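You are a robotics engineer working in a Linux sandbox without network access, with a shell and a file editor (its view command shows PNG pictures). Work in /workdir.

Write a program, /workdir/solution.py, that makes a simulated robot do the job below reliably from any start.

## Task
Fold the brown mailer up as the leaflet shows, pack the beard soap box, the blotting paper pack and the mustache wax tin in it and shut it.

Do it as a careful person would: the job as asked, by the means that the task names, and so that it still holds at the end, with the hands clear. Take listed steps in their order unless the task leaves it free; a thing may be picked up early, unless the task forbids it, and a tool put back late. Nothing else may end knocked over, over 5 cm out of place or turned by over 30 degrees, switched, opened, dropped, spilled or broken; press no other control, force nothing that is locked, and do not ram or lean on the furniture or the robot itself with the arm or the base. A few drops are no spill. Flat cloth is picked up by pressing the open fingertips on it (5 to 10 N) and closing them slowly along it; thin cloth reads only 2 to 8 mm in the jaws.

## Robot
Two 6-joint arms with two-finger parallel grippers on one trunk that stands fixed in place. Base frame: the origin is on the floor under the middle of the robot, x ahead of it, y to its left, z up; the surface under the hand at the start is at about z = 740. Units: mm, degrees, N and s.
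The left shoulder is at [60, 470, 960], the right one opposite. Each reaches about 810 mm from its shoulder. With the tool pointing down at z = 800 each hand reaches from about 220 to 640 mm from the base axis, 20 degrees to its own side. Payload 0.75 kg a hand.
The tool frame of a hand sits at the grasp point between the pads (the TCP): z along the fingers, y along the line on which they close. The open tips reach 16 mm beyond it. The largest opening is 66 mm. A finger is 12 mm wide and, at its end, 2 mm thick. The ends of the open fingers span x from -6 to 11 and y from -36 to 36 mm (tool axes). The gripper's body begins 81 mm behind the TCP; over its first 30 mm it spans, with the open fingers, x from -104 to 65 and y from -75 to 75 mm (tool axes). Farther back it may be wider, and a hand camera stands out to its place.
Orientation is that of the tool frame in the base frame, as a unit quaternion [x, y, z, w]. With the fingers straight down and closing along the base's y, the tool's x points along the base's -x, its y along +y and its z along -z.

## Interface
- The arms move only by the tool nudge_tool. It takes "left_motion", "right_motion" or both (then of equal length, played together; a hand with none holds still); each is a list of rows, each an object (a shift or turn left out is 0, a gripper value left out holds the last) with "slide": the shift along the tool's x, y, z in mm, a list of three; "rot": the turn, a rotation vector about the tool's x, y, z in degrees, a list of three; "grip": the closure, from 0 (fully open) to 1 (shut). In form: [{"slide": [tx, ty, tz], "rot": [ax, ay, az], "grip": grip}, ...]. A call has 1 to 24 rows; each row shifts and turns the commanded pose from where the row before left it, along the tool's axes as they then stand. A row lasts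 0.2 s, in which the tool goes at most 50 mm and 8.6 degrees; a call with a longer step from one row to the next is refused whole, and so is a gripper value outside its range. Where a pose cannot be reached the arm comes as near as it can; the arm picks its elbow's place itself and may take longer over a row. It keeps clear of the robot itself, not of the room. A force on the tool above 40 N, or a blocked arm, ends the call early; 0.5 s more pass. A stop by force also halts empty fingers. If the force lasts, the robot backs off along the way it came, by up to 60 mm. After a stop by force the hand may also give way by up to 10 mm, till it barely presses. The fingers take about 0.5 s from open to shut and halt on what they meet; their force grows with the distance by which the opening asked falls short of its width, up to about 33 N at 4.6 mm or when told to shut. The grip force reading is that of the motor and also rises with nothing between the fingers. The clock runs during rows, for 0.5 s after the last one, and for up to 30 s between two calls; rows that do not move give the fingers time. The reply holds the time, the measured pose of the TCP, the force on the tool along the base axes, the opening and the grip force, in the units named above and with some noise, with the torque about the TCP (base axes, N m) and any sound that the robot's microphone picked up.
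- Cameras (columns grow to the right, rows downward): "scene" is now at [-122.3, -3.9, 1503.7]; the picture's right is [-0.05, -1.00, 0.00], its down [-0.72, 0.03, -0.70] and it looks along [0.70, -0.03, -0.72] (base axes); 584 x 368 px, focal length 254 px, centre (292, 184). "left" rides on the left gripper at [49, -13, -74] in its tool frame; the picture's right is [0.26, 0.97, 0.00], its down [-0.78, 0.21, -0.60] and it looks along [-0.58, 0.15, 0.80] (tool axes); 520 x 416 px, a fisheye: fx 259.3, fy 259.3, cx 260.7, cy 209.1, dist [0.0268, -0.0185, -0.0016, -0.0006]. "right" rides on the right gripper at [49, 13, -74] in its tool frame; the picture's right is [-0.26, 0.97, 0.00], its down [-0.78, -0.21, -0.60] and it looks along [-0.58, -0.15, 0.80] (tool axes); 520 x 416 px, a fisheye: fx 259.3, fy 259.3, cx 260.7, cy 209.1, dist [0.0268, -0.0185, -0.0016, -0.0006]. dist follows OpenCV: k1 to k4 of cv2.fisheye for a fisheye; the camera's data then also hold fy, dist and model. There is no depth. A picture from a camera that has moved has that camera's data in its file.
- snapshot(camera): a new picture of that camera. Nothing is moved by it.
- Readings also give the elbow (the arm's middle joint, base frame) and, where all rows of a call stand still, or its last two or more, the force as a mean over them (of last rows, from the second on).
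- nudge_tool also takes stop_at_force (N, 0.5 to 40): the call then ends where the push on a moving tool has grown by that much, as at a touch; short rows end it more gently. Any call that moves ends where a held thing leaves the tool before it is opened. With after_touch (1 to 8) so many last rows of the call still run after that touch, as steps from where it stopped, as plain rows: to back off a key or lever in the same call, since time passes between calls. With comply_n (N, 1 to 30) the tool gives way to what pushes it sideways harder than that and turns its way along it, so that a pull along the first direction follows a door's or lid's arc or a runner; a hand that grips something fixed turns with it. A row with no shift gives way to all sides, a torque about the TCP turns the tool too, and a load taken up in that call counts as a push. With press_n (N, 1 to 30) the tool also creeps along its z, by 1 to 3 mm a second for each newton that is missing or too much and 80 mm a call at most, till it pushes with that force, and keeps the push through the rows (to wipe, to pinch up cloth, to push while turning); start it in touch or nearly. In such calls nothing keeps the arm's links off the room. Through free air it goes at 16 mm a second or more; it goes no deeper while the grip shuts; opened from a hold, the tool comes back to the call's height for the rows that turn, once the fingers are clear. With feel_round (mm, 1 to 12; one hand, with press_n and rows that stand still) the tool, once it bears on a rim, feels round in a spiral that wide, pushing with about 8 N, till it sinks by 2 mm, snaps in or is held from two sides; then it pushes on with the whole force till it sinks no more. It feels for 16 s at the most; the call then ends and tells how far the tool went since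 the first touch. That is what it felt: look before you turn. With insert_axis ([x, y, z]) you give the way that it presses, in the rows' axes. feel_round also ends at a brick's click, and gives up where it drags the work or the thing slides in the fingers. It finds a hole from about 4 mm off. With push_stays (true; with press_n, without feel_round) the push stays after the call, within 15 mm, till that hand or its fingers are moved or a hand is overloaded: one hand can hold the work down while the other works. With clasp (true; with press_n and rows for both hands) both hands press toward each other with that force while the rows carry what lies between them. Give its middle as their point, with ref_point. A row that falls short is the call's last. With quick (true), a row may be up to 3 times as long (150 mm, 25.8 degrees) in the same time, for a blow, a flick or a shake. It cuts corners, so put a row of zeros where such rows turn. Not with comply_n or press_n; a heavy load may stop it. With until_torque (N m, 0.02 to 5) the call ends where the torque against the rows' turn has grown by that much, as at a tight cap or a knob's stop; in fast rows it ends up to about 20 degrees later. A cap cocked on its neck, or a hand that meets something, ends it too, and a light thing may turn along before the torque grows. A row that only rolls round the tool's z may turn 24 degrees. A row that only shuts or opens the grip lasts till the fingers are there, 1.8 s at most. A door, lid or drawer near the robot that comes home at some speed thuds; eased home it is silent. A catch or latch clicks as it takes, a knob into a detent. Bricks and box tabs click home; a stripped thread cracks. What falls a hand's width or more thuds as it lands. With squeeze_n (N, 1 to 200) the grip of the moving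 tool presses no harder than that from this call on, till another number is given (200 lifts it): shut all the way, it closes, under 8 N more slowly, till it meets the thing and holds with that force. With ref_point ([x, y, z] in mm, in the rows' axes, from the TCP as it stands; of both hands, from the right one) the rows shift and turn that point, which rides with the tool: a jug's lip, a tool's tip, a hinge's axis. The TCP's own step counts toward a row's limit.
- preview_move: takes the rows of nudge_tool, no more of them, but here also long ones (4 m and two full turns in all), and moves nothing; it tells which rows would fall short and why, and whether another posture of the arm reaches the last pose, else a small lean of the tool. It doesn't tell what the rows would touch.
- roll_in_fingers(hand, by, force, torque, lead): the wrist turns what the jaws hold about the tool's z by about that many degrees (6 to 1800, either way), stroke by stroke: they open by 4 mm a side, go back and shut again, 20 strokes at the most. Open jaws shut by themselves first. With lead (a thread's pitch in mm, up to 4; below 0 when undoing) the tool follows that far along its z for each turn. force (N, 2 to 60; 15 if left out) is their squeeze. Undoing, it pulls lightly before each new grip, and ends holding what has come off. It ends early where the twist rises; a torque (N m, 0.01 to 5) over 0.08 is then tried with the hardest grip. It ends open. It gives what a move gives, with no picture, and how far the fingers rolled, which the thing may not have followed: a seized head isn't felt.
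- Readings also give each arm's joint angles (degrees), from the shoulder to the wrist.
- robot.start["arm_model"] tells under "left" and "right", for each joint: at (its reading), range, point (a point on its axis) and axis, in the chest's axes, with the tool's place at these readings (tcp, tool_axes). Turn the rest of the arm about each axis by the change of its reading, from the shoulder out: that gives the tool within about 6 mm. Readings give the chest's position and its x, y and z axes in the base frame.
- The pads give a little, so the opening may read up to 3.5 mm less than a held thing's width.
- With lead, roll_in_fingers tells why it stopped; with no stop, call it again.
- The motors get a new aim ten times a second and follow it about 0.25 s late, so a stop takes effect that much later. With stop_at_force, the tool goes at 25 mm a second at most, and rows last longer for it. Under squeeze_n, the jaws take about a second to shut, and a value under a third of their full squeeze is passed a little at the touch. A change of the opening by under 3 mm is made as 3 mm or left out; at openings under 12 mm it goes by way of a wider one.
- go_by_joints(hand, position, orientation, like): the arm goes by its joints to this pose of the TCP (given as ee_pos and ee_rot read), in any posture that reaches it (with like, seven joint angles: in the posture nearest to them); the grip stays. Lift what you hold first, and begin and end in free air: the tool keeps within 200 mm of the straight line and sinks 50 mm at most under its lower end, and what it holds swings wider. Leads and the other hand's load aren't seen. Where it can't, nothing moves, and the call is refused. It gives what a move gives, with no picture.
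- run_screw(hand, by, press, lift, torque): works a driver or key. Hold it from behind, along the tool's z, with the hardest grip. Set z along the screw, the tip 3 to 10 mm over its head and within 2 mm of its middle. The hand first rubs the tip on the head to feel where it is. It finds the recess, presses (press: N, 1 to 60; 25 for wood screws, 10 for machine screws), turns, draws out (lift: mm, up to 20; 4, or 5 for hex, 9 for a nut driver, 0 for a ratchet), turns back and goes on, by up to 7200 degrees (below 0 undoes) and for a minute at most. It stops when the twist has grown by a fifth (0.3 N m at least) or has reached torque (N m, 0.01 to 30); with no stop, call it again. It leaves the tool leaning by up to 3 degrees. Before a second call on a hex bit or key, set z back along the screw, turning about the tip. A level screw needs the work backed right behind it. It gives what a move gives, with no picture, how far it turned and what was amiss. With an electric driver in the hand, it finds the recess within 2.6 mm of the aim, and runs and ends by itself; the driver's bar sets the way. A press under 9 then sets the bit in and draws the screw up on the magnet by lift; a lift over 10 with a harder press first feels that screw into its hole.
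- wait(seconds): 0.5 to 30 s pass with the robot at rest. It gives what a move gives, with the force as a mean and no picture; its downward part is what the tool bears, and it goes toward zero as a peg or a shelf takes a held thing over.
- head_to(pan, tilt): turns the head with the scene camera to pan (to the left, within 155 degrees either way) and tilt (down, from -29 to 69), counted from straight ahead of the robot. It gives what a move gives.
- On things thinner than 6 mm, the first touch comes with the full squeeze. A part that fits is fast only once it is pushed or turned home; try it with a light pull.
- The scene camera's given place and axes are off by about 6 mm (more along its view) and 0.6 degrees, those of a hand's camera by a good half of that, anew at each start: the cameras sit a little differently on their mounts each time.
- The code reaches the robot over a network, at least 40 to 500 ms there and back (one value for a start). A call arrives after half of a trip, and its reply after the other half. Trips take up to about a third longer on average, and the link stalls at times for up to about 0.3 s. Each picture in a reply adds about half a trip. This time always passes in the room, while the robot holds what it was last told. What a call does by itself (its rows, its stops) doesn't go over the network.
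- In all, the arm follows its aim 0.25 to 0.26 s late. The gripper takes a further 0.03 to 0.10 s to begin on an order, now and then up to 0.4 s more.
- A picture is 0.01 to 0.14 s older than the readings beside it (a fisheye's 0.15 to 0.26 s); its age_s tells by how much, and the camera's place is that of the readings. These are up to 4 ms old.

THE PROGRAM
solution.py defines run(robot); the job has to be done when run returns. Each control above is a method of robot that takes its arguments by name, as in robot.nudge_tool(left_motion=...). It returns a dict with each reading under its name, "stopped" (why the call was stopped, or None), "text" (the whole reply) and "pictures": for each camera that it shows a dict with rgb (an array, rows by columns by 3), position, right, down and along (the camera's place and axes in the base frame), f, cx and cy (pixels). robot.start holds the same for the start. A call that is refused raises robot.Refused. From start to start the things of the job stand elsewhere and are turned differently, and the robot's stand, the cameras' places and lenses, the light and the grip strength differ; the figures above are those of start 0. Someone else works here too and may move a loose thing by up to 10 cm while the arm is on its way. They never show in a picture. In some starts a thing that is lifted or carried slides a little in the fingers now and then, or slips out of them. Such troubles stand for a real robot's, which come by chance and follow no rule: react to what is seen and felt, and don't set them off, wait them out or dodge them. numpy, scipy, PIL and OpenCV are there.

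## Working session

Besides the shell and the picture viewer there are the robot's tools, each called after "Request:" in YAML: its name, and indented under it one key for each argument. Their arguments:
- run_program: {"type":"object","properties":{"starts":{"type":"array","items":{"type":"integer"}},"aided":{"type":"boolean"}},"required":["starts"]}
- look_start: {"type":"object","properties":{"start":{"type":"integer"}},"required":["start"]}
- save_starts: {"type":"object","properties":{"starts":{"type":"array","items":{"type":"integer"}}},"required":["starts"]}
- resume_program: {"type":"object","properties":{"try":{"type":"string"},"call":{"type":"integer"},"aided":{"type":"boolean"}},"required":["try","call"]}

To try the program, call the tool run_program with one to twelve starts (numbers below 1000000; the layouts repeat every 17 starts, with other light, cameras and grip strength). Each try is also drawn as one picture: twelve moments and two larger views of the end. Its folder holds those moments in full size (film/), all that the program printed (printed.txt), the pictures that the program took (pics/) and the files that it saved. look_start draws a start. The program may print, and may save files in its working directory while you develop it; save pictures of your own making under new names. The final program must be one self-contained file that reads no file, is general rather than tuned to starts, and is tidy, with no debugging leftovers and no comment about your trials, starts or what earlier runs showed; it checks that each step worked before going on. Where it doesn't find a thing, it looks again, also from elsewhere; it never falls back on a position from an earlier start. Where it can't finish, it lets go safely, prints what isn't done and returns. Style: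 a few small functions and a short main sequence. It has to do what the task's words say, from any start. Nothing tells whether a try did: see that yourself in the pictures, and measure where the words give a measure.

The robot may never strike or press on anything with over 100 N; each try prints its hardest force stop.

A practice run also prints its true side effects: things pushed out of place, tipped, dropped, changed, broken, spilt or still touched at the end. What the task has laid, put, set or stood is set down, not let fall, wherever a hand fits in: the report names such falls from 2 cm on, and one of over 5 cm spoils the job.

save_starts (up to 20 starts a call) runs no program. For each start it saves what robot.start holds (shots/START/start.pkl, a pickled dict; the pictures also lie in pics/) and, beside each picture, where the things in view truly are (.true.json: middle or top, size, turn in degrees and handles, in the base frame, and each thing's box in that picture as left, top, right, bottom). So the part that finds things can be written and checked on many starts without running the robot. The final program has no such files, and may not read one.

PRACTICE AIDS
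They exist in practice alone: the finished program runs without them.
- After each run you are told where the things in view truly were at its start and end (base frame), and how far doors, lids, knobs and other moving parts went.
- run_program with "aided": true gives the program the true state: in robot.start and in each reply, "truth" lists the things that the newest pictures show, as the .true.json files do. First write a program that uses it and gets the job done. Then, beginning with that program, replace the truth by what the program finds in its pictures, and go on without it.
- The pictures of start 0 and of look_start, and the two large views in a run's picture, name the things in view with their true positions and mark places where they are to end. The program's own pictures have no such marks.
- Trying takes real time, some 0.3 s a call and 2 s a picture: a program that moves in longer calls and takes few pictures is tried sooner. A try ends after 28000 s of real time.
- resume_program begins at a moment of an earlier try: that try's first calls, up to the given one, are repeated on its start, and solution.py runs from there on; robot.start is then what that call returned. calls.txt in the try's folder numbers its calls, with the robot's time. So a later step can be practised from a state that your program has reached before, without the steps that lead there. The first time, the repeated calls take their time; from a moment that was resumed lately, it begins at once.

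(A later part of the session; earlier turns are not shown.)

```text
truly, parts that move: brown mailer right front ear turns from 90 (shut) to 0 (open) degrees: -0 at the start, -66.3 to 152.1 on the way, 83.7 at the end; brown mailer right outer wall turns from 90 (shut) to 0 (open) degrees: -0 at the start, -0.1 to 48.2 on the way, 10.1 at the end; brown mailer right wall top turns from 90 (shut) to 0 (open) degrees: 0 at the start, 0 to 1.2 on the way, 0.9 at the end; brown mailer right inner wall turns from 90 (shut) to 0 (open) degrees: 0 at the start, -0.1 to 0.9 on the way, 0.8 at the end; brown mailer front wall turns from 90 (shut) to 0 (open) degrees: 0 at the start, 0 to 157.4 on the way, 89.1 at the end; brown mailer right back ear turns from 90 (shut) to 0 (open) degrees: 0 at the start, -63.5 to 158.4 on the way, 91.6 at the end; brown mailer back wall turns from 90 (shut) to 0 (open) degrees: -0 at the start, -0 to 157.9 on the way, 86.3 at the end; brown mailer left back ear turns from 90 (shut) to 0 (open) degrees: 0 at the start, -63.5 to 153.9 on the way, 85.7 at the end

start 64: the program ran to its end; ended at 2082 s after 1171 calls; force stops 0; side effects: none; picture: runs/061_start64/film.png
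truly, at the start (base frame, mm): brown mailer middle [325.0, 42.0, 741.0], turned -66.0 degrees; beard soap box middle [464.0, 296.0, 750.0], turned 58.0 degrees; brown mailer inside top [329.0, 44.0, 743.0], turned -66.0 degrees; blotting paper pack middle [521.0, 386.0, 749.0], turned -4.0 degrees; mustache wax tin middle [406.0, -266.0, 749.0], turned 111.0 degrees; brown mailer right outer wall middle [377.0, -72.0, 741.0], turned to -0.0 degrees (shut 90.0, open 0.0); brown mailer left lid wing middle [441.0, 210.0, 741.0], turned to 0.0 degrees (shut 90.0, open 0.0); brown mailer right wall top middle [391.0, -103.0, 741.0], turned to 0.0 degrees (shut 90.0, open 0.0); brown mailer right front ear middle [294.0, -98.0, 741.0], turned to -0.0 degrees (shut 90.0, open 0.0); brown mailer right inner wall middle [406.0, -135.0, 741.0], turned to 0.0 degrees (shut 90.0, open 0.0); brown mailer right back ear middle [452.0, -27.0, 741.0], turned to 0.0 degrees (shut 90.0, open 0.0); brown mailer front wall middle [245.0, 6.0, 741.0], turned to 0.0 degrees (shut 90.0, open 0.0); brown mailer left back ear middle [357.0, 183.0, 741.0], turned to 0.0 degrees (shut 90.0, open 0.0); brown mailer back wall middle [405.0, 79.0, 741.0], turned to -0.0 degrees (shut 90.0, open 0.0); brown mailer tuck flap middle [559.0, 149.0, 741.0], turned to -0.0 degrees (shut 90.0, open 0.0); brown mailer lid middle [484.0, 114.0, 741.0], turned to -0.0 degrees (shut 90.0, open 0.0)
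truly, at the end (base frame, mm): brown mailer left wall top middle [366.0, 104.0, 805.0], turned to 89.4 degrees (shut 90.0, open 0.0); brown mailer right wall top middle [367.0, -76.0, 805.0], turned to 88.2 degrees (shut 90.0, open 0.0); brown mailer left outer wall middle [366.0, 108.0, 773.0], turned to 89.6 degrees (shut 90.0, open 0.0); brown mailer left lid wing middle [368.0, 96.0, 779.0], turned to 91.2 degrees (shut 90.0, open 0.0); brown mailer left inner wall middle [366.0, 100.0, 774.0], turned to 90.0 degrees (shut 90.0, open 0.0); brown mailer right outer wall middle [367.0, -80.0, 773.0], turned to 89.6 degrees (shut 90.0, open 0.0); brown mailer right lid wing middle [368.0, -66.0, 779.0], turned to 94.2 degrees (shut 90.0, open 0.0); brown mailer right inner wall middle [367.0, -72.0, 774.0], turned to 91.1 degrees (shut 90.0, open 0.0); brown mailer lid middle [367.0, 14.0, 802.0], turned to 91.4 degrees (shut 90.0, open 0.0); brown mailer front wall middle [310.0, 14.0, 773.0], turned to 89.4 degrees (shut 90.0, open 0.0); brown mailer back wall middle [423.0, 14.0, 773.0], turned to 91.0 degrees (shut 90.0, open 0.0)
truly, parts that move: brown mailer right outer wall turns from 90 (shut) to 0 (open) degrees: -0 at the start, -0.1 to 90.4 on the way, 89.6 at the end; brown mailer left lid wing turns from 90 (shut) to 0 (open) degrees: 0 at the start, -0.3 to 156.1 on the way, 91.2 at the end; brown mailer right wall top turns from 90 (shut) to 0 (open) degrees: 0 at the start, 0 to 99.1 on the way, 88.2 at the end; brown mailer right front ear turns from 90 (shut) to 0 (open) degrees: -0 at the start, -64.4 to 156 on the way, 89.5 at the end; brown mailer right inner wall turns from 90 (shut) to 0 (open) degrees: 0 at the start, -0.1 to 110.6 on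 the way, 91.1 at the end; brown mailer right back ear turns from 90 (shut) to 0 (open) degrees: 0 at the start, -47.6 to 156.5 on the way, 89.5 at the end; brown mailer front wall turns from 90 (shut) to 0 (open) degrees: 0 at the start, 0 to 156.8 on the way, 89.4 at the end; brown mailer left back ear turns from 90 (shut) to 0 (open) degrees: 0 at the start, -47.1 to 153.5 on the way, 89.5 at the end

start 65: the program ran to its end; ended at 2255 s after 1192 calls; force stops 0; side effects: none; picture: runs/061_start65/film.png
truly, at the start (base frame, mm): brown mailer middle [351.0, 27.0, 741.0], turned -101.0 degrees; beard soap box middle [591.0, 330.0, 750.0], turned -143.0 degrees; brown mailer inside top [355.0, 26.0, 743.0], turned -101.0 degrees; blotting paper pack middle [361.0, 319.0, 749.0], turned 75.0 degrees; mustache wax tin middle [457.0, -262.0, 749.0], turned -69.0 degrees; brown mailer right outer wall middle [327.0, -95.0, 741.0], turned to -0.0 degrees (shut 90.0, open 0.0); brown mailer right wall top middle [321.0, -130.0, 741.0], turned to 0.0 degrees (shut 90.0, open 0.0); brown mailer right back ear middle [414.0, -102.0, 741.0], turned to 0.0 degrees (shut 90.0, open 0.0); brown mailer right inner wall middle [314.0, -163.0, 741.0], turned to 0.0 degrees (shut 90.0, open 0.0); brown mailer right front ear middle [244.0, -69.0, 741.0], turned to -0.0 degrees (shut 90.0, open 0.0); brown mailer back wall middle [438.0, 10.0, 741.0], turned to -0.0 degrees (shut 90.0, open 0.0); brown mailer front wall middle [265.0, 44.0, 741.0], turned to 0.0 degrees (shut 90.0, open 0.0); brown mailer left inner wall middle [388.0, 218.0, 741.0], turned to 0.0 degrees (shut 90.0, open 0.0); brown mailer right lid wing middle [503.0, -110.0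, 741.0], turned to 0.0 degrees (shut 90.0, open 0.0); brown mailer left wall top middle [382.0, 184.0, 741.0], turned to 0.0 degrees (shut 90.0, open 0.0); brown mailer left outer wall middle [375.0, 150.0, 741.0], turned to -0.0 degrees (shut 90.0, open 0.0)
truly, at the end (base frame, mm): brown mailer left wall top middle [367.0, 102.0, 805.0], turned to 88.5 degrees (shut 90.0, open 0.0); brown mailer right wall top middle [364.0, -79.0, 804.0], turned to 91.4 degrees (shut 90.0, open 0.0); brown mailer left outer wall middle [367.0, 105.0, 773.0], turned to 89.6 degrees (shut 90.0, open 0.0); brown mailer right outer wall middle [363.0, -82.0, 773.0], turned to 89.6 degrees (shut 90.0, open 0.0); brown mailer left lid wing middle [368.0, 92.0, 779.0], turned to 92.7 degrees (shut 90.0, open 0.0); brown mailer right lid wing middle [365.0, -69.0, 779.0], turned to 92.6 degrees (shut 90.0, open 0.0); brown mailer left inner wall middle [367.0, 98.0, 774.0], turned to 90.8 degrees (shut 90.0, open 0.0); brown mailer right inner wall middle [364.0, -75.0, 773.0], turned to 87.9 degrees (shut 90.0, open 0.0); brown mailer lid middle [366.0, 11.0, 802.0], turned to 91.5 degrees (shut 90.0, open 0.0); brown mailer front wall middle [308.0, 12.0, 773.0], turned to 89.3 degrees (shut 90.0, open 0.0); brown mailer back wall middle [421.0, 10.0, 773.0], turned to 90.9 degrees (shut 90.0, open 0.0)
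truly, parts that move: brown mailer right outer wall turns from 90 (shut) to 0 (open) degrees: -0 at the start, -0.1 to 90.4 on the way, 89.6 at the end; brown mailer right wall top turns from 90 (shut) to 0 (open) degrees: 0 at the start, 0 to 99.4 on the way, 91.4 at the end; brown mailer right back ear turns from 90 (shut) to 0 (open) degrees: 0 at the start, -65.1 to 155.2 on the way, 89.5 at the end; brown mailer right inner wall turns from 90 (shut) to 0 (open) degrees: 0 at the start, -0.1 to 110.3 on the way, 87.9 at the end; brown mailer right front ear turns from 90 (shut) to 0 (open) degrees: -0 at the start, -66.4 to 153.2 on the way, 89.5 at the end; brown mailer back wall turns from 90 (shut) to 0 (open) degrees: -0 at the start, -0 to 158.3 on the way, 90.9 at the end; brown mailer front wall turns from 90 (shut) to 0 (open) degrees: 0 at the start, 0 to 157.4 on the way, 89.3 at the end; brown mailer left inner wall turns from 90 (shut) to 0 (open) degrees: 0 at the start, -0.1 to 109.7 on the way, 90.8 at the end

start 66: the program ran to its end; ended at 1931 s after 1101 calls; force stops 0; side effects: none; picture: runs/061_start66/film.png
truly, at the start (base frame, mm): brown mailer middle [318.0, -7.0, 741.0], turned -86.0 degrees; beard soap box middle [407.0, 363.0, 750.0], turned -117.0 degrees; brown mailer inside top [322.0, -7.0, 743.0], turned -86.0 degrees; blotting paper pack middle [553.0, 312.0, 749.0], turned 105.0 degrees; mustache wax tin middle [384.0, -289.0, 749.0], turned -163.0 degrees; brown mailer back wall middle [406.0, -1.0, 741.0], turned to -0.0 degrees (shut 90.0, open 0.0); brown mailer left inner wall middle [305.0, 186.0, 741.0], turned to 0.0 degrees (shut 90.0, open 0.0); brown mailer right outer wall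 middle [326.0, -132.0, 741.0], turned to -0.0 degrees (shut 90.0, open 0.0); brown mailer left wall top middle [307.0, 152.0, 741.0], turned to 0.0 degrees (shut 90.0, open 0.0); brown mailer right back ear middle [412.0, -116.0, 741.0], turned to 0.0 degrees (shut 90.0, open 0.0); brown mailer left back ear middle [397.0, 113.0, 741.0], turned to 0.0 degrees (shut 90.0, open 0.0); brown mailer left outer wall middle [309.0, 117.0, 741.0], turned to -0.0 degrees (shut 90.0, open 0.0); brown mailer right wall top middle [328.0, -167.0, 741.0], turned to 0.0 degrees (shut 90.0, open 0.0); brown mailer front wall middle [230.0, -13.0, 741.0], turned to 0.0 degrees (shut 90.0, open 0.0); brown mailer right front ear middle [239.0, -128.0, 741.0], turned to -0.0 degrees (shut 90.0, open 0.0); brown mailer left lid wing middle [485.0, 109.0, 741.0], turned to 0.0 degrees (shut 90.0, open 0.0)
truly, at the end (base frame, mm): brown mailer left wall top middle [362.0, 98.0, 805.0], turned to 89.0 degrees (shut 90.0, open 0.0); brown mailer right wall top middle [361.0, -83.0, 805.0], turned to 90.1 degrees (shut 90.0, open 0.0); brown mailer left outer wall middle [362.0, 101.0, 773.0], turned to 89.6 degrees (shut 90.0, open 0.0); brown mailer right outer wall middle [361.0, -86.0, 773.0], turned to 89.6 degrees (shut 90.0, open 0.0); brown mailer left lid wing middle [363.0, 88.0, 779.0], turned to 93.6 degrees (shut 90.0, open 0.0); brown mailer right lid wing middle [362.0, -74.0, 779.0], turned to 91.9 degrees (shut 90.0, open 0.0); brown mailer left inner wall middle [362.0, 94.0, 774.0], turned to 90.3 degrees (shut 90.0, open 0.0); brown mailer right inner wall middle [361.0, -79.0, 774.0], turned to 89.3 degrees (shut 90.0, open 0.0); brown mailer lid middle [362.0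, 8.0, 802.0], turned to 91.5 degrees (shut 90.0, open 0.0); brown mailer front wall middle [305.0, 8.0, 773.0], turned to 89.4 degrees (shut 90.0, open 0.0); brown mailer back wall middle [418.0, 7.0, 773.0], turned to 90.9 degrees (shut 90.0, open 0.0); leaflet middle [722.0, 97.0, 873.0], turned -88.0 degrees
truly, parts that move: brown mailer back wall turns from 90 (shut) to 0 (open) degrees: -0 at the start, -0 to 153.9 on the way, 90.9 at the end; brown mailer left inner wall turns from 90 (shut) to 0 (open) degrees: 0 at the start, 0 to 110.7 on the way, 90.3 at the end; brown mailer right outer wall turns from 90 (shut) to 0 (open) degrees: -0 at the start, -0.1 to 90.4 on the way, 89.6 at the end; brown mailer left wall top turns from 90 (shut) to 0 (open) degrees: 0 at the start, 0 to 99.4 on the way, 89 at the end; brown mailer right back ear turns from 90 (shut) to 0 (open) degrees: 0 at the start, -50.9 to 152.6 on the way, 89.5 at the end; brown mailer left back ear turns from 90 (shut) to 0 (open) degrees: 0 at the start, -50.7 to 155 on the way, 89.5 at the end; brown mailer left outer wall turns from 90 (shut) to 0 (open) degrees: -0 at the start, -0 to 90.5 on the way, 89.6 at the end; brown mailer right wall top turns from 90 (shut) to 0 (open) degrees: 0 at the start, 0 to 99.5 on the way, 90.1 at the end

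start 67: the program ran to its end; ended at 1687 s after 1067 calls; force stops 0; side effects: none; picture: runs/061_start67/film.png
truly, at the start (base frame, mm): brown mailer middle [338.0, 62.0, 741.0], turned -125.0 degrees; beard soap box middle [393.0, 386.0, 750.0], turned -134.0 degrees; brown mailer inside top [341.0, 60.0, 743.0], turned -125.0 degrees; blotting paper pack middle [291.0, 294.0, 749.0], turned 72.0 degrees; mustache wax tin middle [463.0, -222.0, 749.0], turned -35.0 degrees; brown mailer right back ear middle [344.0, -81.0, 741.0], turned to 0.0 degrees (shut 90.0, open 0.0); brown mailer right outer wall middle [267.0, -41.0, 741.0], turned to -0.0 degrees (shut 90.0, open 0.0); brown mailer right lid wing middle [422.0, -123.0, 741.0], turned to 0.0 degrees (shut 90.0, open 0.0); brown mailer back wall middle [410.0, 12.0, 741.0], turned to -0.0 degrees (shut 90.0, open 0.0); brown mailer right wall top middle [247.0, -69.0, 741.0], turned to 0.0 degrees (shut 90.0, open 0.0); brown mailer left inner wall middle [448.0, 222.0, 741.0], turned to 0.0 degrees (shut 90.0, open 0.0); brown mailer right inner wall middle [228.0, -98.0, 741.0], turned to 0.0 degrees (shut 90.0, open 0.0); brown mailer lid middle [482.0, -37.0, 741.0], turned to -0.0 degrees (shut 90.0, open 0.0); brown mailer left wall top middle [428.0, 194.0, 741.0], turned to 0.0 degrees (shut 90.0, open 0.0); brown mailer left front ear middle [332.0, 206.0, 741.0], turned to -0.0 degrees (shut 90.0, open 0.0); brown mailer left outer wall middle [409.0, 165.0, 741.0], turned to -0.0 degrees (shut 90.0, open 0.0)
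truly, at the end (base frame, mm): brown mailer left wall top middle [366.0, 106.0, 805.0], turned to 87.7 degrees (shut 90.0, open 0.0); brown mailer right wall top middle [367.0, -74.0, 804.0], turned to 91.7 degrees (shut 90.0, open 0.0); brown mailer left outer wall middle [366.0, 109.0, 773.0], turned to 89.6 degrees (shut 90.0, open 0.0); brown mailer left lid wing middle [367.0, 97.0, 779.0], turned to 91.9 degrees (shut 90.0, open 0.0); brown mailer right outer wall middle [367.0, -78.0, 773.0], turned to 89.6 degrees (shut 90.0, open 0.0); brown mailer left inner wall middle [366.0, 102.0, 774.0], turned to 91.6 degrees (shut 90.0, open 0.0); brown mailer right lid wing middle [368.0, -65.0, 779.0], turned to 93.8 degrees (shut 90.0, open 0.0); brown mailer right inner wall middle [367.0, -70.0, 773.0], turned to 87.7 degrees (shut 90.0, open 0.0); brown mailer lid middle [367.0, 16.0, 802.0], turned to 91.5 degrees (shut 90.0, open 0.0); brown mailer front wall middle [310.0, 15.0, 773.0], turned to 89.3 degrees (shut 90.0, open 0.0); brown mailer back wall middle [423.0, 16.0, 773.0], turned to 90.9 degrees (shut 90.0, open 0.0)
truly, parts that move: brown mailer right back ear turns from 90 (shut) to 0 (open) degrees: 0 at the start, -59.7 to 157.3 on the way, 89.5 at the end; brown mailer right outer wall turns from 90 (shut) to 0 (open) degrees: -0 at the start, -0.1 to 90.4 on the way, 89.6 at the end; brown mailer right lid wing turns from 90 (shut) to 0 (open) degrees: 0 at the start, -0.9 to 160.8 on the way, 93.8 at the end; brown mailer back wall turns from 90 (shut) to 0 (open) degrees: -0 at the start, -0 to 156.8 on the way, 90.9 at the end; brown mailer right wall top turns from 90 (shut) to 0 (open) degrees: 0 at the start, 0 to 99.3 on the way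, 91.7 at the end; brown mailer left inner wall turns from 90 (shut) to 0 (open) degrees: 0 at the start, -0.1 to 110.5 on the way, 91.6 at the end; brown mailer right inner wall turns from 90 (shut) to 0 (open) degrees: 0 at the start, -0.1 to 108.2 on the way, 87.7 at the end; brown mailer lid turns from 90 (shut) to 0 (open) degrees: -0 at the start, -8.6 to 91.5 on the way, 91.5 at the end

start 68: the program ran to its end; ended at 2091 s after 1196 calls; force stops 0; side effects: none; picture: runs/061_start68/film.png
truly, at the start (base frame, mm): brown mailer middle [321.0, 63.0, 741.0], turned -73.0 degrees; beard soap box middle [294.0, 372.0, 750.0], turned -165.0 degrees; brown mailer inside top [324.0, 64.0, 743.0], turned -73.0 degrees; blotting paper pack middle [563.0, 300.0, 749.0], turned 128.0 degrees; mustache wax tin middle [278.0, -214.0, 749.0], turned -14.0 degrees; brown mailer right outer wall middle [358.0, -57.0, 741.0], turned to -0.0 degrees (shut 90.0, open 0.0); brown mailer right wall top middle [368.0, -90.0, 741.0], turned to 0.0 degrees (shut 90.0, open 0.0); brown mailer right front ear middle [272.0, -72.0, 741.0], turned to -0.0 degrees (shut 90.0, open 0.0); brown mailer right inner wall middle [378.0, -123.0, 741.0], turned to 0.0 degrees (shut 90.0, open 0.0); brown mailer right back ear middle [437.0, -21.0, 741.0], turned to 0.0 degrees (shut 90.0, open 0.0); brown mailer front wall middle [237.0, 37.0, 741.0], turned to 0.0 degrees (shut 90.0, open 0.0); brown mailer back wall middle [405.0, 89.0, 741.0], turned to -0.0 degrees (shut 90.0, open 0.0); brown mailer right lid wing middle [519.0, 14.0, 741.0], turned to 0.0 degrees (shut 90.0, open 0.0); brown mailer left inner wall middle [263.0, 248.0, 741.0], turned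 to 0.0 degrees (shut 90.0, open 0.0); brown mailer left lid wing middle [457.0, 215.0, 741.0], turned to 0.0 degrees (shut 90.0, open 0.0); brown mailer left back ear middle [369.0, 198.0, 741.0], turned to 0.0 degrees (shut 90.0, open 0.0)
truly, at the end (base frame, mm): brown mailer left wall top middle [365.0, 102.0, 805.0], turned to 88.2 degrees (shut 90.0, open 0.0); brown mailer right wall top middle [364.0, -78.0, 805.0], turned to 89.2 degrees (shut 90.0, open 0.0); brown mailer left outer wall middle [365.0, 106.0, 773.0], turned to 89.6 degrees (shut 90.0, open 0.0); brown mailer left lid wing middle [366.0, 93.0, 779.0], turned to 92.6 degrees (shut 90.0, open 0.0); brown mailer left inner wall middle [365.0, 99.0, 774.0], turned to 91.2 degrees (shut 90.0, open 0.0); brown mailer right outer wall middle [364.0, -81.0, 773.0], turned to 89.6 degrees (shut 90.0, open 0.0); brown mailer right lid wing middle [365.0, -69.0, 779.0], turned to 92.4 degrees (shut 90.0, open 0.0); brown mailer right inner wall middle [364.0, -74.0, 774.0], turned to 90.1 degrees (shut 90.0, open 0.0); brown mailer lid middle [365.0, 12.0, 802.0], turned to 91.5 degrees (shut 90.0, open 0.0); brown mailer front wall middle [307.0, 13.0, 773.0], turned to 89.3 degrees (shut 90.0, open 0.0); leaflet middle [740.0, 121.0, 873.0], turned -90.0 degrees
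truly, parts that move: brown mailer right outer wall turns from 90 (shut) to 0 (open) degrees: -0 at the start, -0.1 to 90.4 on the way, 89.6 at the end; brown mailer right wall top turns from 90 (shut) to 0 (open) degrees: 0 at the start, 0 to 99.6 on the way, 89.2 at the end; brown mailer right front ear turns from 90 (shut) to 0 (open) degrees: -0 at the start, -68.6 to 146.8 on the way, 89.5 at the end; brown mailer right inner wall turns from 90 (shut) to 0 (open) degrees: 0 at the start, -0.1 to 110.7 on the way, 90.1 at the end; brown mailer right back ear turns from 90 (shut) to 0 (open) degrees: 0 at the start, -61.1 to 151.4 on the way, 89.5 at the end; brown mailer front wall turns from 90 (shut) to 0 (open) degrees: 0 at the start, 0 to 158.1 on the way, 89.3 at the end; brown mailer back wall turns from 90 (shut) to 0 (open) degrees: -0 at the start, -0 to 157.2 on the way, 90.9 at the end; brown mailer right lid wing turns from 90 (shut) to 0 (open) degrees: 0 at the start, -1.2 to 159.6 on the way, 92.4 at the end

start 69: the program ran to its end; ended at 1732 s after 1056 calls; force stops 0; side effects: none; picture: runs/061_start69/film.png
truly, at the start (base frame, mm): brown mailer middle [326.0, 64.0, 741.0], turned -79.0 degrees; beard soap box middle [432.0, 296.0, 750.0], turned -54.0 degrees; brown mailer inside top [330.0, 65.0, 743.0], turned -79.0 degrees; blotting paper pack middle [487.0, 422.0, 749.0], turned -43.0 degrees; mustache wax tin middle [432.0, -266.0, 749.0], turned 56.0 degrees; brown mailer left back ear middle [389.0, 193.0, 741.0], turned to 0.0 degrees (shut 90.0, open 0.0); brown mailer right outer wall middle [349.0, -59.0, 741.0], turned to -0.0 degrees (shut 90.0, open 0.0); brown mailer left lid wing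 middle [477.0, 201.0, 741.0], turned to 0.0 degrees (shut 90.0, open 0.0); brown mailer left inner wall middle [289.0, 255.0, 741.0], turned to 0.0 degrees (shut 90.0, open 0.0); brown mailer right wall top middle [356.0, -93.0, 741.0], turned to 0.0 degrees (shut 90.0, open 0.0); brown mailer left wall top middle [295.0, 221.0, 741.0], turned to 0.0 degrees (shut 90.0, open 0.0); brown mailer right back ear middle [433.0, -32.0, 741.0], turned to 0.0 degrees (shut 90.0, open 0.0); brown mailer right inner wall middle [363.0, -126.0, 741.0], turned to 0.0 degrees (shut 90.0, open 0.0); brown mailer right front ear middle [263.0, -65.0, 741.0], turned to -0.0 degrees (shut 90.0, open 0.0); brown mailer left outer wall middle [302.0, 187.0, 741.0], turned to -0.0 degrees (shut 90.0, open 0.0); brown mailer back wall middle [412.0, 81.0, 741.0], turned to -0.0 degrees (shut 90.0, open 0.0)
truly, at the end (base frame, mm): brown mailer left wall top middle [364.0, 99.0, 805.0], turned to 90.1 degrees (shut 90.0, open 0.0); brown mailer right wall top middle [366.0, -82.0, 804.0], turned to 93.0 degrees (shut 90.0, open 0.0); brown mailer left outer wall middle [364.0, 102.0, 773.0], turned to 89.6 degrees (shut 90.0, open 0.0); brown mailer right outer wall middle [366.0, -85.0, 773.0], turned to 89.6 degrees (shut 90.0, open 0.0); brown mailer left lid wing middle [365.0, 90.0, 779.0], turned to 90.7 degrees (shut 90.0, open 0.0); brown mailer right lid wing middle [367.0, -72.0, 779.0], turned to 92.8 degrees (shut 90.0, open 0.0); brown mailer left inner wall middle [364.0, 95.0, 774.0], turned to 89.3 degrees (shut 90.0, open 0.0); brown mailer right inner wall middle [366.0, -78.0, 773.0], turned to 86.3 degrees (shut 90.0, open 0.0); brown mailer lid middle [365.0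, 9.0, 802.0], turned to 91.5 degrees (shut 90.0, open 0.0); brown mailer front wall middle [308.0, 8.0, 773.0], turned to 89.4 degrees (shut 90.0, open 0.0)
truly, parts that move: brown mailer left back ear turns from 90 (shut) to 0 (open) degrees: 0 at the start, -50.6 to 151.6 on the way, 89.5 at the end; brown mailer right outer wall turns from 90 (shut) to 0 (open) degrees: -0 at the start, -0.1 to 90.4 on the way, 89.6 at the end; brown mailer left lid wing turns from 90 (shut) to 0 (open) degrees: 0 at the start, -0.4 to 155.6 on the way, 90.7 at the end; brown mailer left inner wall turns from 90 (shut) to 0 (open) degrees: 0 at the start, -0.1 to 110.2 on the way, 89.3 at the end; brown mailer right wall top turns from 90 (shut) to 0 (open) degrees: 0 at the start, 0 to 99.2 on the way, 93 at the end; brown mailer left wall top turns from 90 (shut) to 0 (open) degrees: 0 at the start, 0 to 99 on the way, 90.1 at the end; brown mailer right back ear turns from 90 (shut) to 0 (open) degrees: 0 at the start, -50.8 to 154.6 on the way, 89.5 at the end; brown mailer right inner wall turns from 90 (shut) to 0 (open) degrees: 0 at the start, -0.1 to 100.3 on the way, 86.3 at the end

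start 70: the program ran to its end; ended at 2130 s after 1240 calls; force stops 0; side effects: none; picture: runs/061_start70/film.png
truly, at the start (base frame, mm): brown mailer middle [304.0, 24.0, 741.0], turned -53.0 degrees; beard soap box middle [506.0, 433.0, 750.0], turned -14.0 degrees; brown mailer inside top [307.0, 26.0, 743.0], turned -53.0 degrees; blotting paper pack middle [417.0, 326.0, 749.0], turned 148.0 degrees; mustache wax tin middle [507.0, -234.0, 749.0], turned -134.0 degrees; brown mailer right outer wall middle [379.0, -76.0, 741.0], turned to -0.0 degrees (shut 90.0, open 0.0); brown mailer right wall top middle [400.0, -104.0, 741.0], turned to 0.0 degrees (shut 90.0, open 0.0); brown mailer right back ear middle [442.0, -16.0, 741.0], turned to 0.0 degrees (shut 90.0, open 0.0); brown mailer right front ear middle [303.0, -120.0, 741.0], turned to -0.0 degrees (shut 90.0, open 0.0); brown mailer back wall middle [375.0, 77.0, 741.0], turned to -0.0 degrees (shut 90.0, open 0.0); brown mailer left lid wing middle [381.0, 213.0, 741.0], turned to 0.0 degrees (shut 90.0, open 0.0); brown mailer front wall middle [234.0, -29.0, 741.0], turned to 0.0 degrees (shut 90.0, open 0.0); brown mailer right inner wall middle [420.0, -132.0, 741.0], turned to 0.0 degrees (shut 90.0, open 0.0); brown mailer left back ear middle [305.0, 168.0, 741.0], turned to 0.0 degrees (shut 90.0, open 0.0); brown mailer right lid wing middle [507.0, 44.0, 741.0], turned to 0.0 degrees (shut 90.0, open 0.0); brown mailer lid middle [444.0, 128.0, 741.0], turned to -0.0 degrees (shut 90.0, open 0.0)
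truly, at the end (base frame, mm): brown mailer right wall top middle [366.0, -85.0, 804.0], turned to 91.1 degrees (shut 90.0, open 0.0); brown mailer left wall top middle [367.0, 96.0, 805.0], turned to 89.3 degrees (shut 90.0, open 0.0); brown mailer right outer wall middle [366.0, -88.0, 773.0], turned to 89.6 degrees (shut 90.0, open 0.0); brown mailer right lid wing middle [367.0, -75.0, 779.0], turned to 93.2 degrees (shut 90.0, open 0.0); brown mailer left outer wall middle [367.0, 99.0, 773.0], turned to 89.6 degrees (shut 90.0, open 0.0); brown mailer right inner wall middle [366.0, -81.0, 773.0], turned to 88.3 degrees (shut 90.0, open 0.0); brown mailer left lid wing middle [368.0, 87.0, 779.0], turned to 92.5 degrees (shut 90.0, open 0.0); brown mailer left inner wall middle [367.0, 92.0, 774.0], turned to 90.1 degrees (shut 90.0, open 0.0); brown mailer lid middle [367.0, 6.0, 802.0], turned to 91.5 degrees (shut 90.0, open 0.0); brown mailer front wall middle [309.0, 6.0, 773.0], turned to 89.3 degrees (shut 90.0, open 0.0); brown mailer back wall middle [422.0, 5.0, 773.0], turned to 90.9 degrees (shut 90.0, open 0.0); leaflet middle [718.0, 75.0, 873.0], turned -87.0 degrees
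truly, parts that move: brown mailer right outer wall turns from 90 (shut) to 0 (open) degrees: -0 at the start, -0.1 to 90.4 on the way, 89.6 at the end; brown mailer right wall top turns from 90 (shut) to 0 (open) degrees: 0 at the start, 0 to 99.3 on the way, 91.1 at the end; brown mailer right back ear turns from 90 (shut) to 0 (open) degrees: 0 at the start, -66.7 to 153.4 on the way, 89.5 at the end; brown mailer right front ear turns from 90 (shut) to 0 (open) degrees: -0 at the start, -64.2 to 151.8 on the way, 89.5 at the end; brown mailer back wall turns from 90 (shut) to 0 (open) degrees: -0 at the start, -0 to 158.8 on the way, 90.9 at the end; brown mailer left lid wing turns from 90 (shut) to 0 (open) degrees: 0 at the start, -0.3 to 158.5 on the way, 92.5 at the end; brown mailer front wall turns from 90 (shut) to 0 (open) degrees: 0 at the start, 0 to 156.7 on the way, 89.3 at the end; brown mailer right inner wall turns from 90 (shut) to 0 (open) degrees: 0 at the start, -0.1 to 109.6 on the way, 88.3 at the end

start 72: the program ran to its end; ended at 1875 s after 1233 calls; force stops 1, the hardest at 44 N; side effects: none; picture: runs/061_start72/film.png
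truly, at the start (base frame, mm): brown mailer middle [298.0, 93.0, 741.0], turned -116.0 degrees; beard soap box middle [472.0, 318.0, 750.0], turned 56.0 degrees; brown mailer inside top [301.0, 91.0, 743.0], turned -116.0 degrees; blotting paper pack middle [363.0, 453.0, 749.0], turned 28.0 degrees; mustache wax tin middle [289.0, -332.0, 749.0], turned 94.0 degrees; brown mailer right outer wall middle [242.0, -19.0, 741.0], turned to -0.0 degrees (shut 90.0, open 0.0); brown mailer right back ear middle [324.0, -49.0, 741.0], turned to 0.0 degrees (shut 90.0, open 0.0); brown mailer right wall top middle [227.0, -50.0, 741.0], turned to 0.0 degrees (shut 90.0, open 0.0); brown mailer back wall middle [377.0, 54.0, 741.0], turned to -0.0 degrees (shut 90.0, open 0.0); brown mailer left inner wall middle [384.0, 267.0, 741.0], turned to 0.0 degrees (shut 90.0, open 0.0); brown mailer right inner wall middle [211.0, -81.0, 741.0], turned to 0.0 degrees (shut 90.0, open 0.0); brown mailer right front ear middle [169.0, 28.0, 741.0], turned to -0.0 degrees (shut 90.0, open 0.0); brown mailer right lid wing middle [408.0, -79.0, 741.0], turned to 0.0 degrees (shut 90.0, open 0.0); brown mailer left wall top middle [368.0, 236.0, 741.0], turned to 0.0 degrees (shut 90.0, open 0.0); brown mailer front wall middle [219.0, 132.0, 741.0], turned to 0.0 degrees (shut 90.0, open 0.0); brown mailer lid middle [454.0, 15.0, 741.0], turned to -0.0 degrees (shut 90.0, open 0.0)
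truly, at the end (base frame, mm): brown mailer left wall top middle [371.0, 109.0, 804.0], turned to 92.7 degrees (shut 90.0, open 0.0); brown mailer right wall top middle [381.0, -71.0, 804.0], turned to 90.8 degrees (shut 90.0, open 0.0); brown mailer left outer wall middle [371.0, 112.0, 773.0], turned to 89.6 degrees (shut 90.0, open 0.0); brown mailer left lid wing middle [373.0, 100.0, 779.0], turned to 92.0 degrees (shut 90.0, open 0.0); brown mailer left inner wall middle [371.0, 105.0, 773.0], turned to 86.6 degrees (shut 90.0, open 0.0); brown mailer right outer wall middle [382.0, -74.0, 773.0], turned to 89.6 degrees (shut 90.0, open 0.0); brown mailer right lid wing middle [382.0, -62.0, 779.0], turned to 91.1 degrees (shut 90.0, open 0.0); brown mailer right inner wall middle [381.0, -67.0, 773.0], turned to 88.5 degrees (shut 90.0, open 0.0); brown mailer lid middle [377.0, 19.0, 802.0], turned to 91.5 degrees (shut 90.0, open 0.0); brown mailer front wall middle [319.0, 16.0, 773.0], turned to 89.4 degrees (shut 90.0, open 0.0); brown mailer back wall middle [432.0, 22.0, 773.0], turned to 90.9 degrees (shut 90.0, open 0.0)
truly, parts that move: brown mailer right outer wall turns from 90 (shut) to 0 (open) degrees: -0 at the start, -0.1 to 90.4 on the way, 89.6 at the end; brown mailer right back ear turns from 90 (shut) to 0 (open) degrees: 0 at the start, -45.7 to 150.5 on the way, 89.5 at the end; brown mailer right wall top turns from 90 (shut) to 0 (open) degrees: 0 at the start, 0 to 99.3 on the way, 90.8 at the end; brown mailer back wall turns from 90 (shut) to 0 (open) degrees: -0 at the start, -0 to 152.5 on the way, 90.9 at the end; brown mailer left inner wall turns from 90 (shut) to 0 (open) degrees: 0 at the start, -0.1 to 109.9 on the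 way, 86.6 at the end; brown mailer right inner wall turns from 90 (shut) to 0 (open) degrees: 0 at the start, -0.1 to 110.4 on the way, 88.5 at the end; brown mailer right front ear turns from 90 (shut) to 0 (open) degrees: -0 at the start, -70.7 to 160.4 on the way, 89.5 at the end; brown mailer right lid wing turns from 90 (shut) to 0 (open) degrees: 0 at the start, -0.1 to 157.1 on the way, 91.1 at the end

start 76: the program ran to its end; ended at 2118 s after 1110 calls; force stops 0; side effects: none; picture: runs/061_start76/film.png
truly, at the start (base frame, mm): brown mailer middle [354.0, 10.0, 741.0], turned -61.0 degrees; beard soap box middle [413.0, 421.0, 750.0], turned -25.0 degrees; brown mailer inside top [357.0, 12.0, 743.0], turned -61.0 degrees; blotting paper pack middle [633.0, 280.0, 749.0], turned -71.0 degrees; mustache wax tin middle [338.0, -268.0, 749.0], turned -46.0 degrees; brown mailer front wall middle [277.0, -32.0, 741.0], turned to 0.0 degrees (shut 90.0, open 0.0); brown mailer right outer wall middle [415.0, -99.0, 741.0], turned to -0.0 degrees (shut 90.0, open 0.0); brown mailer right front ear middle [334.0, -132.0, 741.0], turned to -0.0 degrees (shut 90.0, open 0.0); brown mailer right wall top middle [431.0, -130.0, 741.0], turned to 0.0 degrees (shut 90.0, open 0.0); brown mailer back wall middle [431.0, 53.0, 741.0], turned to -0.0 degrees (shut 90.0, open 0.0); brown mailer right back ear middle [485.0, -48.0, 741.0], turned to 0.0 degrees (shut 90.0, open 0.0); brown mailer right inner wall middle [448.0, -160.0, 741.0], turned to 0.0 degrees (shut 90.0, open 0.0); brown mailer left front ear middle [222.0, 69.0, 741.0], turned to -0.0 degrees (shut 90.0, open 0.0); brown mailer left lid wing middle [456.0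, 187.0, 741.0], turned to 0.0 degrees (shut 90.0, open 0.0); brown mailer left outer wall middle [293.0, 120.0, 741.0], turned to -0.0 degrees (shut 90.0, open 0.0); brown mailer left back ear middle [374.0, 153.0, 741.0], turned to 0.0 degrees (shut 90.0, open 0.0)
truly, at the end (base frame, mm): brown mailer left wall top middle [366.0, 109.0, 805.0], turned to 88.3 degrees (shut 90.0, open 0.0); brown mailer right wall top middle [368.0, -72.0, 804.0], turned to 91.7 degrees (shut 90.0, open 0.0); brown mailer left outer wall middle [366.0, 112.0, 773.0], turned to 89.6 degrees (shut 90.0, open 0.0); brown mailer left lid wing middle [368.0, 100.0, 779.0], turned to 92.6 degrees (shut 90.0, open 0.0); brown mailer left inner wall middle [366.0, 105.0, 774.0], turned to 91.0 degrees (shut 90.0, open 0.0); brown mailer right outer wall middle [368.0, -75.0, 773.0], turned to 89.6 degrees (shut 90.0, open 0.0); brown mailer right lid wing middle [369.0, -62.0, 779.0], turned to 92.9 degrees (shut 90.0, open 0.0); brown mailer right inner wall middle [367.0, -68.0, 773.0], turned to 87.7 degrees (shut 90.0, open 0.0); brown mailer lid middle [368.0, 19.0, 802.0], turned to 91.5 degrees (shut 90.0, open 0.0); brown mailer front wall middle [310.0, 18.0, 773.0], turned to 89.4 degrees (shut 90.0, open 0.0)
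truly, parts that move: brown mailer front wall turns from 90 (shut) to 0 (open) degrees: 0 at the start, 0 to 157.4 on the way, 89.4 at the end; brown mailer right outer wall turns from 90 (shut) to 0 (open) degrees: -0 at the start, -0.1 to 90.4 on the way, 89.6 at the end; brown mailer right front ear turns from 90 (shut) to 0 (open) degrees: -0 at the start, -66.4 to 160.2 on the way, 89.5 at the end; brown mailer right wall top turns from 90 (shut) to 0 (open) degrees: 0 at the start, 0 to 99.2 on the way, 91.7 at the end; brown mailer back wall turns from 90 (shut) to 0 (open) degrees: -0 at the start, -0 to 154.6 on the way, 90.9 at the end; brown mailer right back ear turns from 90 (shut) to 0 (open) degrees: 0 at the start, -53.4 to 155 on the way, 89.5 at the end; brown mailer right inner wall turns from 90 (shut) to 0 (open) degrees: 0 at the start, -0.1 to 110.7 on the way, 87.7 at the end; brown mailer left front ear turns from 90 (shut) to 0 (open) degrees: -0 at the start, -66.4 to 158.4 on the way, 89.5 at the end
```

```bash
cd /workdir; python3 dev/sum.py 61 | cut -c1-900; for s in 56 58 62 64 65 66 67 68 69 70 72 76; do echo == $s; dev/ss 61 $s | grep -E "PRINT|ERR|slip|view failed" | cut -c1-170; done
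```

```text
56 (L5): cal | clear | bring:  (286,10,1) | lift: B36 | bring: B33 (367,11,1) | raise: F93 Lfe-36 Rfe-36 | raise: F80 B94 Lbe-31 Rbe-31 | fold: F90 B80 Rfe87 Rbe89 | fold: B75 Lfe92 Lbe74 | raise: Lo49 Lt7 Li12 Lbe90 | squared: B88 | rolled: Lo90 Lt99 Li51 | roll: Lt80 Li99 c2 | seat: Lt95 Li85 | raise: Ro45 Rt22 | squared | rolled: Ro89 Rt98 Ri52 Rfe89 | roll: Rt80 Ri99 c2 | seat: Rt92 Ri87 | pack:  (6,47,12) | pack:  (-5,-5,11) | **PRINT pack the mustache wax tin: a move was stopped: stopped in row 4 (right hand): the held thing left the tool; the commanded pose is now the measur** | pack:  (-45,-369,8) | pack:  (17,-54,11) | fold: B91 tuck63 | fold: Lw94 | fold: Rw92 | shut: lid92 tuck88
58 (L7): cal | clear | bring:  (280,10,1) | lift: B35 | bring: B32 (362,10,0) | **PRINT raise the front wall: a move was stopped: stopped in row 4 (right hand): the force on the tool passed its limit at 40 N (the readings are from a** | raise | bring:  (380,9,0) | raise: F92 Lfe-34 Rfe-34 | bring:  (360,8,-1) | raise: F80 B95 Lbe-32 Rbe-32 | fold: F90 B81 Rfe89 Rbe91 | fold: Lfe93 Lbe88 | raise: Lo49 Lt11 Li5 | squared: B87 | rolled: Lo89 Lt98 Li54 Lfe90 | roll: Lt80 Li99 c2 | seat: Lt88 Li91 | raise: Ro49 Rt8 Ri11 | squared | rolled: Ro90 Rt99 Ri51 | roll: Rt80 Ri99 c2 | seat: Rt89 Ri91 | pack:  (4,48,12) | pack:  (-8,-1,11) | pack:  (15,-49,11) | fold: B90 tuck64 | fold: Lw92 | fold: Rw92 | shut: lid92 tuck88
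62 (L11): cal | clear | bring:  (293,16,7) | bring:  (284,9,1) | lift: B34 | bring: B32 (363,9,1) | raise: F93 Lfe-36 Rfe-36 | raise: F80 B94 Lbe-31 Rbe-31 | fold: F89 B80 Rfe89 Rbe93 | fold: Lfe93 Lbe90 | raise: Lo46 Lt20 | squared: B88 | rolled: Lo89 Lt98 Li52 Lfe90 | roll: F86 Lo51 Lt54 Li63 | squared | **PRINT roll the left wall: a move was stopped: stopped in row 3 (left hand): the force on the tool passed its limit at 40 N (the readings are from afte** | roll: Lo13 Lt56 Lfe93 Ro21 Rfe82 | squared | rolled: Lo8 Lt86 Li96 | roll: F89 Lo12 Lt51 Li60 Lfe86 Lbe86 Ro10 | **ERR ['main:1919', 'fold_up:1754', 'achieve:1719'] Unfinished('could not roll the left wall')**
64 (L13): cal | clear | bring:  (290,9,5) | bring:  (282,5,1) | lift: B32 | bring:  (359,4,0) | **PRINT raise the front wall: a fingertip met nothing where it should have** | raise | bring:  (369,4,0) | raise: F93 Lfe-35 Rfe-35 | raise: F86 B91 Lbe-24 Rbe-24 | fold: F90 B78 Rfe91 Rbe92 | fold: Lfe94 Lbe90 | raise: Lo49 Lt9 Li9 | squared: B88 | rolled: Lo90 Lt99 Li51 | roll: Lt82 Li98 Lfe90 c2 | seat: Lt90 Li90 | raise: Ro48 Rt7 Ri11 | squared | rolled: Ro90 Rt99 Ri50 | roll: Rt82 Ri97 c2 | seat: Rt88 Ri91 | pack:  (1,48,12) | pack:  (-4,-3,11) | pack:  (17,-50,11) | fold: tuck65 | fold: Lw91 | fold: Rw94 | shut: B91 lid91 tuck88
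65 (L14): cal | clear | bring:  (282,10,-2) | lift: B35 | bring: B32 (358,8,0) | **PRINT raise the front wall: a fingertip met nothing where it should have** | raise | bring:  (370,9,0) | raise: F93 Lfe-36 Rfe-36 | raise: F80 B96 Lbe-34 Rbe-34 | fold: F90 B81 Rfe90 Rbe91 | fold: Lfe93 Lbe89 | raise: Lo49 Lt9 Li9 | squared: B88 | rolled: Lo90 Lt99 Li52 | roll: Lt81 Li99 Lfe90 c2 | seat: Lt89 Li91 | raise: Ro49 Rt9 Ri9 | squared | rolled: Ro90 Rt99 Ri51 | roll: Rt80 Ri99 c2 | seat: Rt91 Ri88 | pack:  (4,50,12) | pack:  (-6,-3,11) | pack:  (14,-49,11) | fold: tuck67 | fold: Lw93 | fold: Rw94 | shut: B91 lid92 tuck88
66 (L15): cal | clear | bring:  (278,5,0) | lift: B36 | bring: B33 (359,6,0) | raise: F90 Lfe-22 Rfe-22 | raise: F82 B92 Lbe-26 Rbe-26 | fold: F89 B80 Rfe91 Rbe89 | fold: Lfe93 Lbe90 | raise: Lo48 Lt12 Li6 | squared: B87 | rolled: Lo90 Lt99 Li50 | roll: Lt80 Li99 Lfe90 c2 | seat: Lt90 Li90 | raise: Ro48 Rt9 Ri8 | squared | rolled: Ro90 Rt99 Ri51 | roll: Rt80 Ri99 c2 | seat: Rt89 Ri90 | **PRINT pack the beard soap box: the beard soap box is not where it was** | pack:  (-8,288,9) | **PRINT pack the beard soap box: a move was stopped: stopped in row 4 (left hand): the held thing left the tool; the commanded pose is now the measured ** | pack:  (-24,299,9) | pack:  (3,46,12) | **PRINT pack the blotting paper pack: the blotting paper pack is not where it was** | pack:  (156,368,8) | pack:  (-5,-2,11) | pack:  (15,-53,11) | fold: B90 tuck64 | fold: Lw94 | fold: Rw92 | shut: lid92 tuck88
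67 (L16): cal | clear | bring:  (288,18,-4) | lift: B32 | bring:  (361,14,-1) | raise: F94 Lfe-39 Rfe-39 | raise: F81 B93 Lbe-28 Rbe-28 | fold: F90 B81 Rfe92 Rbe92 | fold: Lfe95 Lbe90 | raise: Lo48 Lt7 Li10 | squared: B88 | rolled: Lo90 Lt99 Li51 | roll: Lt82 Li97 Lfe90 c2 | seat: Lt88 Li91 | raise: Ro48 Rt8 Ri10 | squared | rolled: Ro90 Rt99 Ri51 | roll: Rt81 Ri98 c2 | seat: Rt92 Ri88 | pack:  (1,47,12) | pack:  (-3,-5,11) | pack:  (12,-51,11) | fold: tuck66 | fold: Lw92 | fold: Rw94 | shut: B91 lid92 tuck88
68 (L0): cal | **PRINT clear the bench: the blotting paper pack is not where it was** | clear | clear | bring:  (281,11,2) | lift: B36 | bring: B32 (361,7,-1) | raise: F94 Lfe-38 Rfe-38 | raise: F81 B94 Lbe-30 Rbe-30 | fold: F89 B79 Rfe86 Rbe88 | fold: Lfe91 Lbe88 | raise: Lo49 Lt9 Li9 | squared: B88 | rolled: Lo89 Lt98 Li51 | roll: Lt77 Li102 | seat: Lt89 Li91 c2 | raise: Ro49 Rt9 Ri9 | squared | rolled: Ro90 Rt99 Ri52 Rfe90 | roll: Rt80 Ri99 c2 | seat: Rt88 Ri91 | pack:  (4,46,12) | **PRINT pack the blotting paper pack: a move was stopped: stopped in row 17 (left hand): the held thing left the tool; the commanded pose is now the mea** | pack:  (-6,144,8) tilt180 | pack:  (-32,240,8) tilt180 | pack:  (-5,-4,11) tilt180 | pack:  (12,-51,11) | fold: tuck68 | fold: Lw93 | fold: Rw93 | shut: B91 lid92 tuck88
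69 (L1): cal | clear | bring:  (280,8,3) | lift: B36 | bring: B33 (361,8,1) | raise: F94 Lfe-38 Rfe-38 | raise: F84 B92 Lbe-27 Rbe-26 | fold: F90 B80 Rfe92 Rbe90 | fold: Lfe94 Lbe88 | raise: Lo49 Lt7 Li10 | squared: B88 | rolled: Lo90 Lt99 Li51 | roll: Lt80 Li99 Lfe90 c2 | seat: Lt91 Li89 | raise: Ro48 Rt9 Ri10 | squared | rolled: Ro90 Rt99 Ri50 | roll: Rt81 Ri98 c2 | seat: Rt93 Ri86 | pack:  (2,50,12) | pack:  (-4,-4,11) | pack:  (17,-48,11) | fold: B90 tuck66 | fold: Lw91 | fold: Rw93 | shut: lid92 tuck88
70 (L2): cal | **PRINT clear the bench: the mustache wax tin is not in the fingers** | clear | clear | bring:  (295,3,10) | bring:  (287,7,2) | lift: B36 | bring: B32 (366,5,0) | raise: F93 Lfe-35 Rfe-35 | raise: F80 B96 Lbe-34 Rbe-34 | fold: F90 B80 Rfe89 Rbe72 | fold: B83 Lfe93 Lbe90 | raise: Lo48 Lt6 Li17 | squared: B88 | rolled: Lo89 Lt98 Li53 Lfe89 | roll: Lt80 Li99 c2 | seat: Lt90 Li89 | raise: Ro49 Rt7 Ri10 Rbe90 | squared | rolled: Ro90 Rt99 Ri51 | roll: Rt81 Ri98 c2 | seat: Rt91 Ri88 | pack:  (5,49,12) | **PRINT pack the blotting paper pack: a move was stopped: stopped in row 12 (left hand): the held thing left the tool; the commanded pose is now the mea** | pack:  (-8,153,8) | pack:  (-34,241,8) | pack:  (-7,-2,11) | pack:  (17,-47,11) | fold: tuck64 | fold: Lw93 | fold: Rw94 | shut: B91 lid92 tuck88
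72 (L4): cal | **PRINT clear the bench: a move was stopped: stopped in row 2 (left hand): the force on the tool passed its limit at 44 N (the readings are from after t** | clear | clear | bring:  (287,14,-6) | bring:  (282,6,0) | lift | lift: B37 | bring: B33 (362,7,1) | raise: F94 Lfe-39 Rfe-39 | raise: F87 B91 Lbe-22 Rbe-22 | fold: F90 B79 Rfe94 Rbe87 | fold: Lfe92 Lbe90 | raise: Lo48 Lt8 Li10 | squared: B87 | rolled: Lo90 Lt99 Li50 | roll: Lt81 Li98 c2 | seat: Lt93 Li86 | raise: Ro48 Rt8 Ri10 | squared | rolled: Ro90 Rt99 Ri49 | roll: Rt83 Ri96 Rfe90 c2 | seat: Rt91 Ri88 | pack:  (4,45,12) | pack:  (-6,-5,11) | pack:  (12,-50,11) | fold: B90 tuck62 | fold: Lw92 | fold: Rw92 | shut: lid92 tuck88
76 (L8): cal | clear | bring:  (283,11,6) | bring:  (277,11,1) | lift: B35 | bring: B33 (359,12,1) | raise: F93 Lfe-36 Rfe-36 | raise: F82 B93 Lbe-29 Rbe-28 | fold: F90 B80 Rfe94 Rbe91 | fold: Lfe93 Lbe89 | raise: Lo49 Li18 | squared: B88 | rolled: Lo89 Lt98 Li51 Lfe89 | roll: Lt81 Li98 c2 | seat: Lt89 Li90 | raise: Ro49 Rt7 Ri11 | squared | rolled: Ro90 Rt99 Ri50 | roll: Rt81 Ri98 Rfe90 c2 | seat: Rt92 Ri87 | pack:  (4,46,12) | pack:  (-5,-3,11) | **PRINT pack the mustache wax tin: a move was stopped: stopped in row 6 (right hand): the held thing left the tool; the commanded pose is now the measur** | pack:  (-27,-265,8) | pack:  (21,-52,11) | fold: tuck64 | fold: Lw93 | fold: Rw94 | shut: B91 lid92 tuck88
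== 56
[110] PRINT pack the mustache wax tin: a move was stopped: stopped in row 4 (right hand): the held thing left the tool; the commanded pose is now the measured one
== 58
[32] slip 0
[32] slip 2
[41] PRINT raise the front wall: a move was stopped: stopped in row 4 (right hand): the force on the tool passed its limit at 40 N (the readings are from after the stop);
== 62
[32] slip 0
[72] PRINT roll the left wall: a move was stopped: stopped in row 3 (left hand): the force on the tool passed its limit at 40 N (the readings are from after the stop); th
[80] ERR ['main:1919', 'fold_up:1754', 'achieve:1719'] Unfinished('could not roll the left wall')
== 64
[37] slip 0
[46] PRINT raise the front wall: a fingertip met nothing where it should have
== 65
[37] slip 0
[37] slip 2
[46] PRINT raise the front wall: a fingertip met nothing where it should have
== 66
[92] PRINT pack the beard soap box: the beard soap box is not where it was
[99] PRINT pack the beard soap box: a move was stopped: stopped in row 4 (left hand): the held thing left the tool; the commanded pose is now the measured one
[112] PRINT pack the blotting paper pack: the blotting paper pack is not where it was
== 67
[32] slip 0
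[32] slip 2
[32] slip 1
== 68
[13] PRINT clear the bench: the blotting paper pack is not where it was
[112] PRINT pack the blotting paper pack: a move was stopped: stopped in row 17 (left hand): the held thing left the tool; the commanded pose is now the measured one
== 69
[32] slip 0
== 70
[19] PRINT clear the bench: the mustache wax tin is not in the fingers
[79] slip 0
[116] PRINT pack the blotting paper pack: a move was stopped: stopped in row 12 (left hand): the held thing left the tool; the commanded pose is now the measured one
== 72
[15] PRINT clear the bench: a move was stopped: stopped in row 2 (left hand): the force on the tool passed its limit at 44 N (the readings are from after the stop); the c
[49] slip 0
[49] slip 2
[49] slip 1
== 76
[113] PRINT pack the mustache wax tin: a move was stopped: stopped in row 6 (right hand): the held thing left the tool; the commanded pose is now the measured one
```

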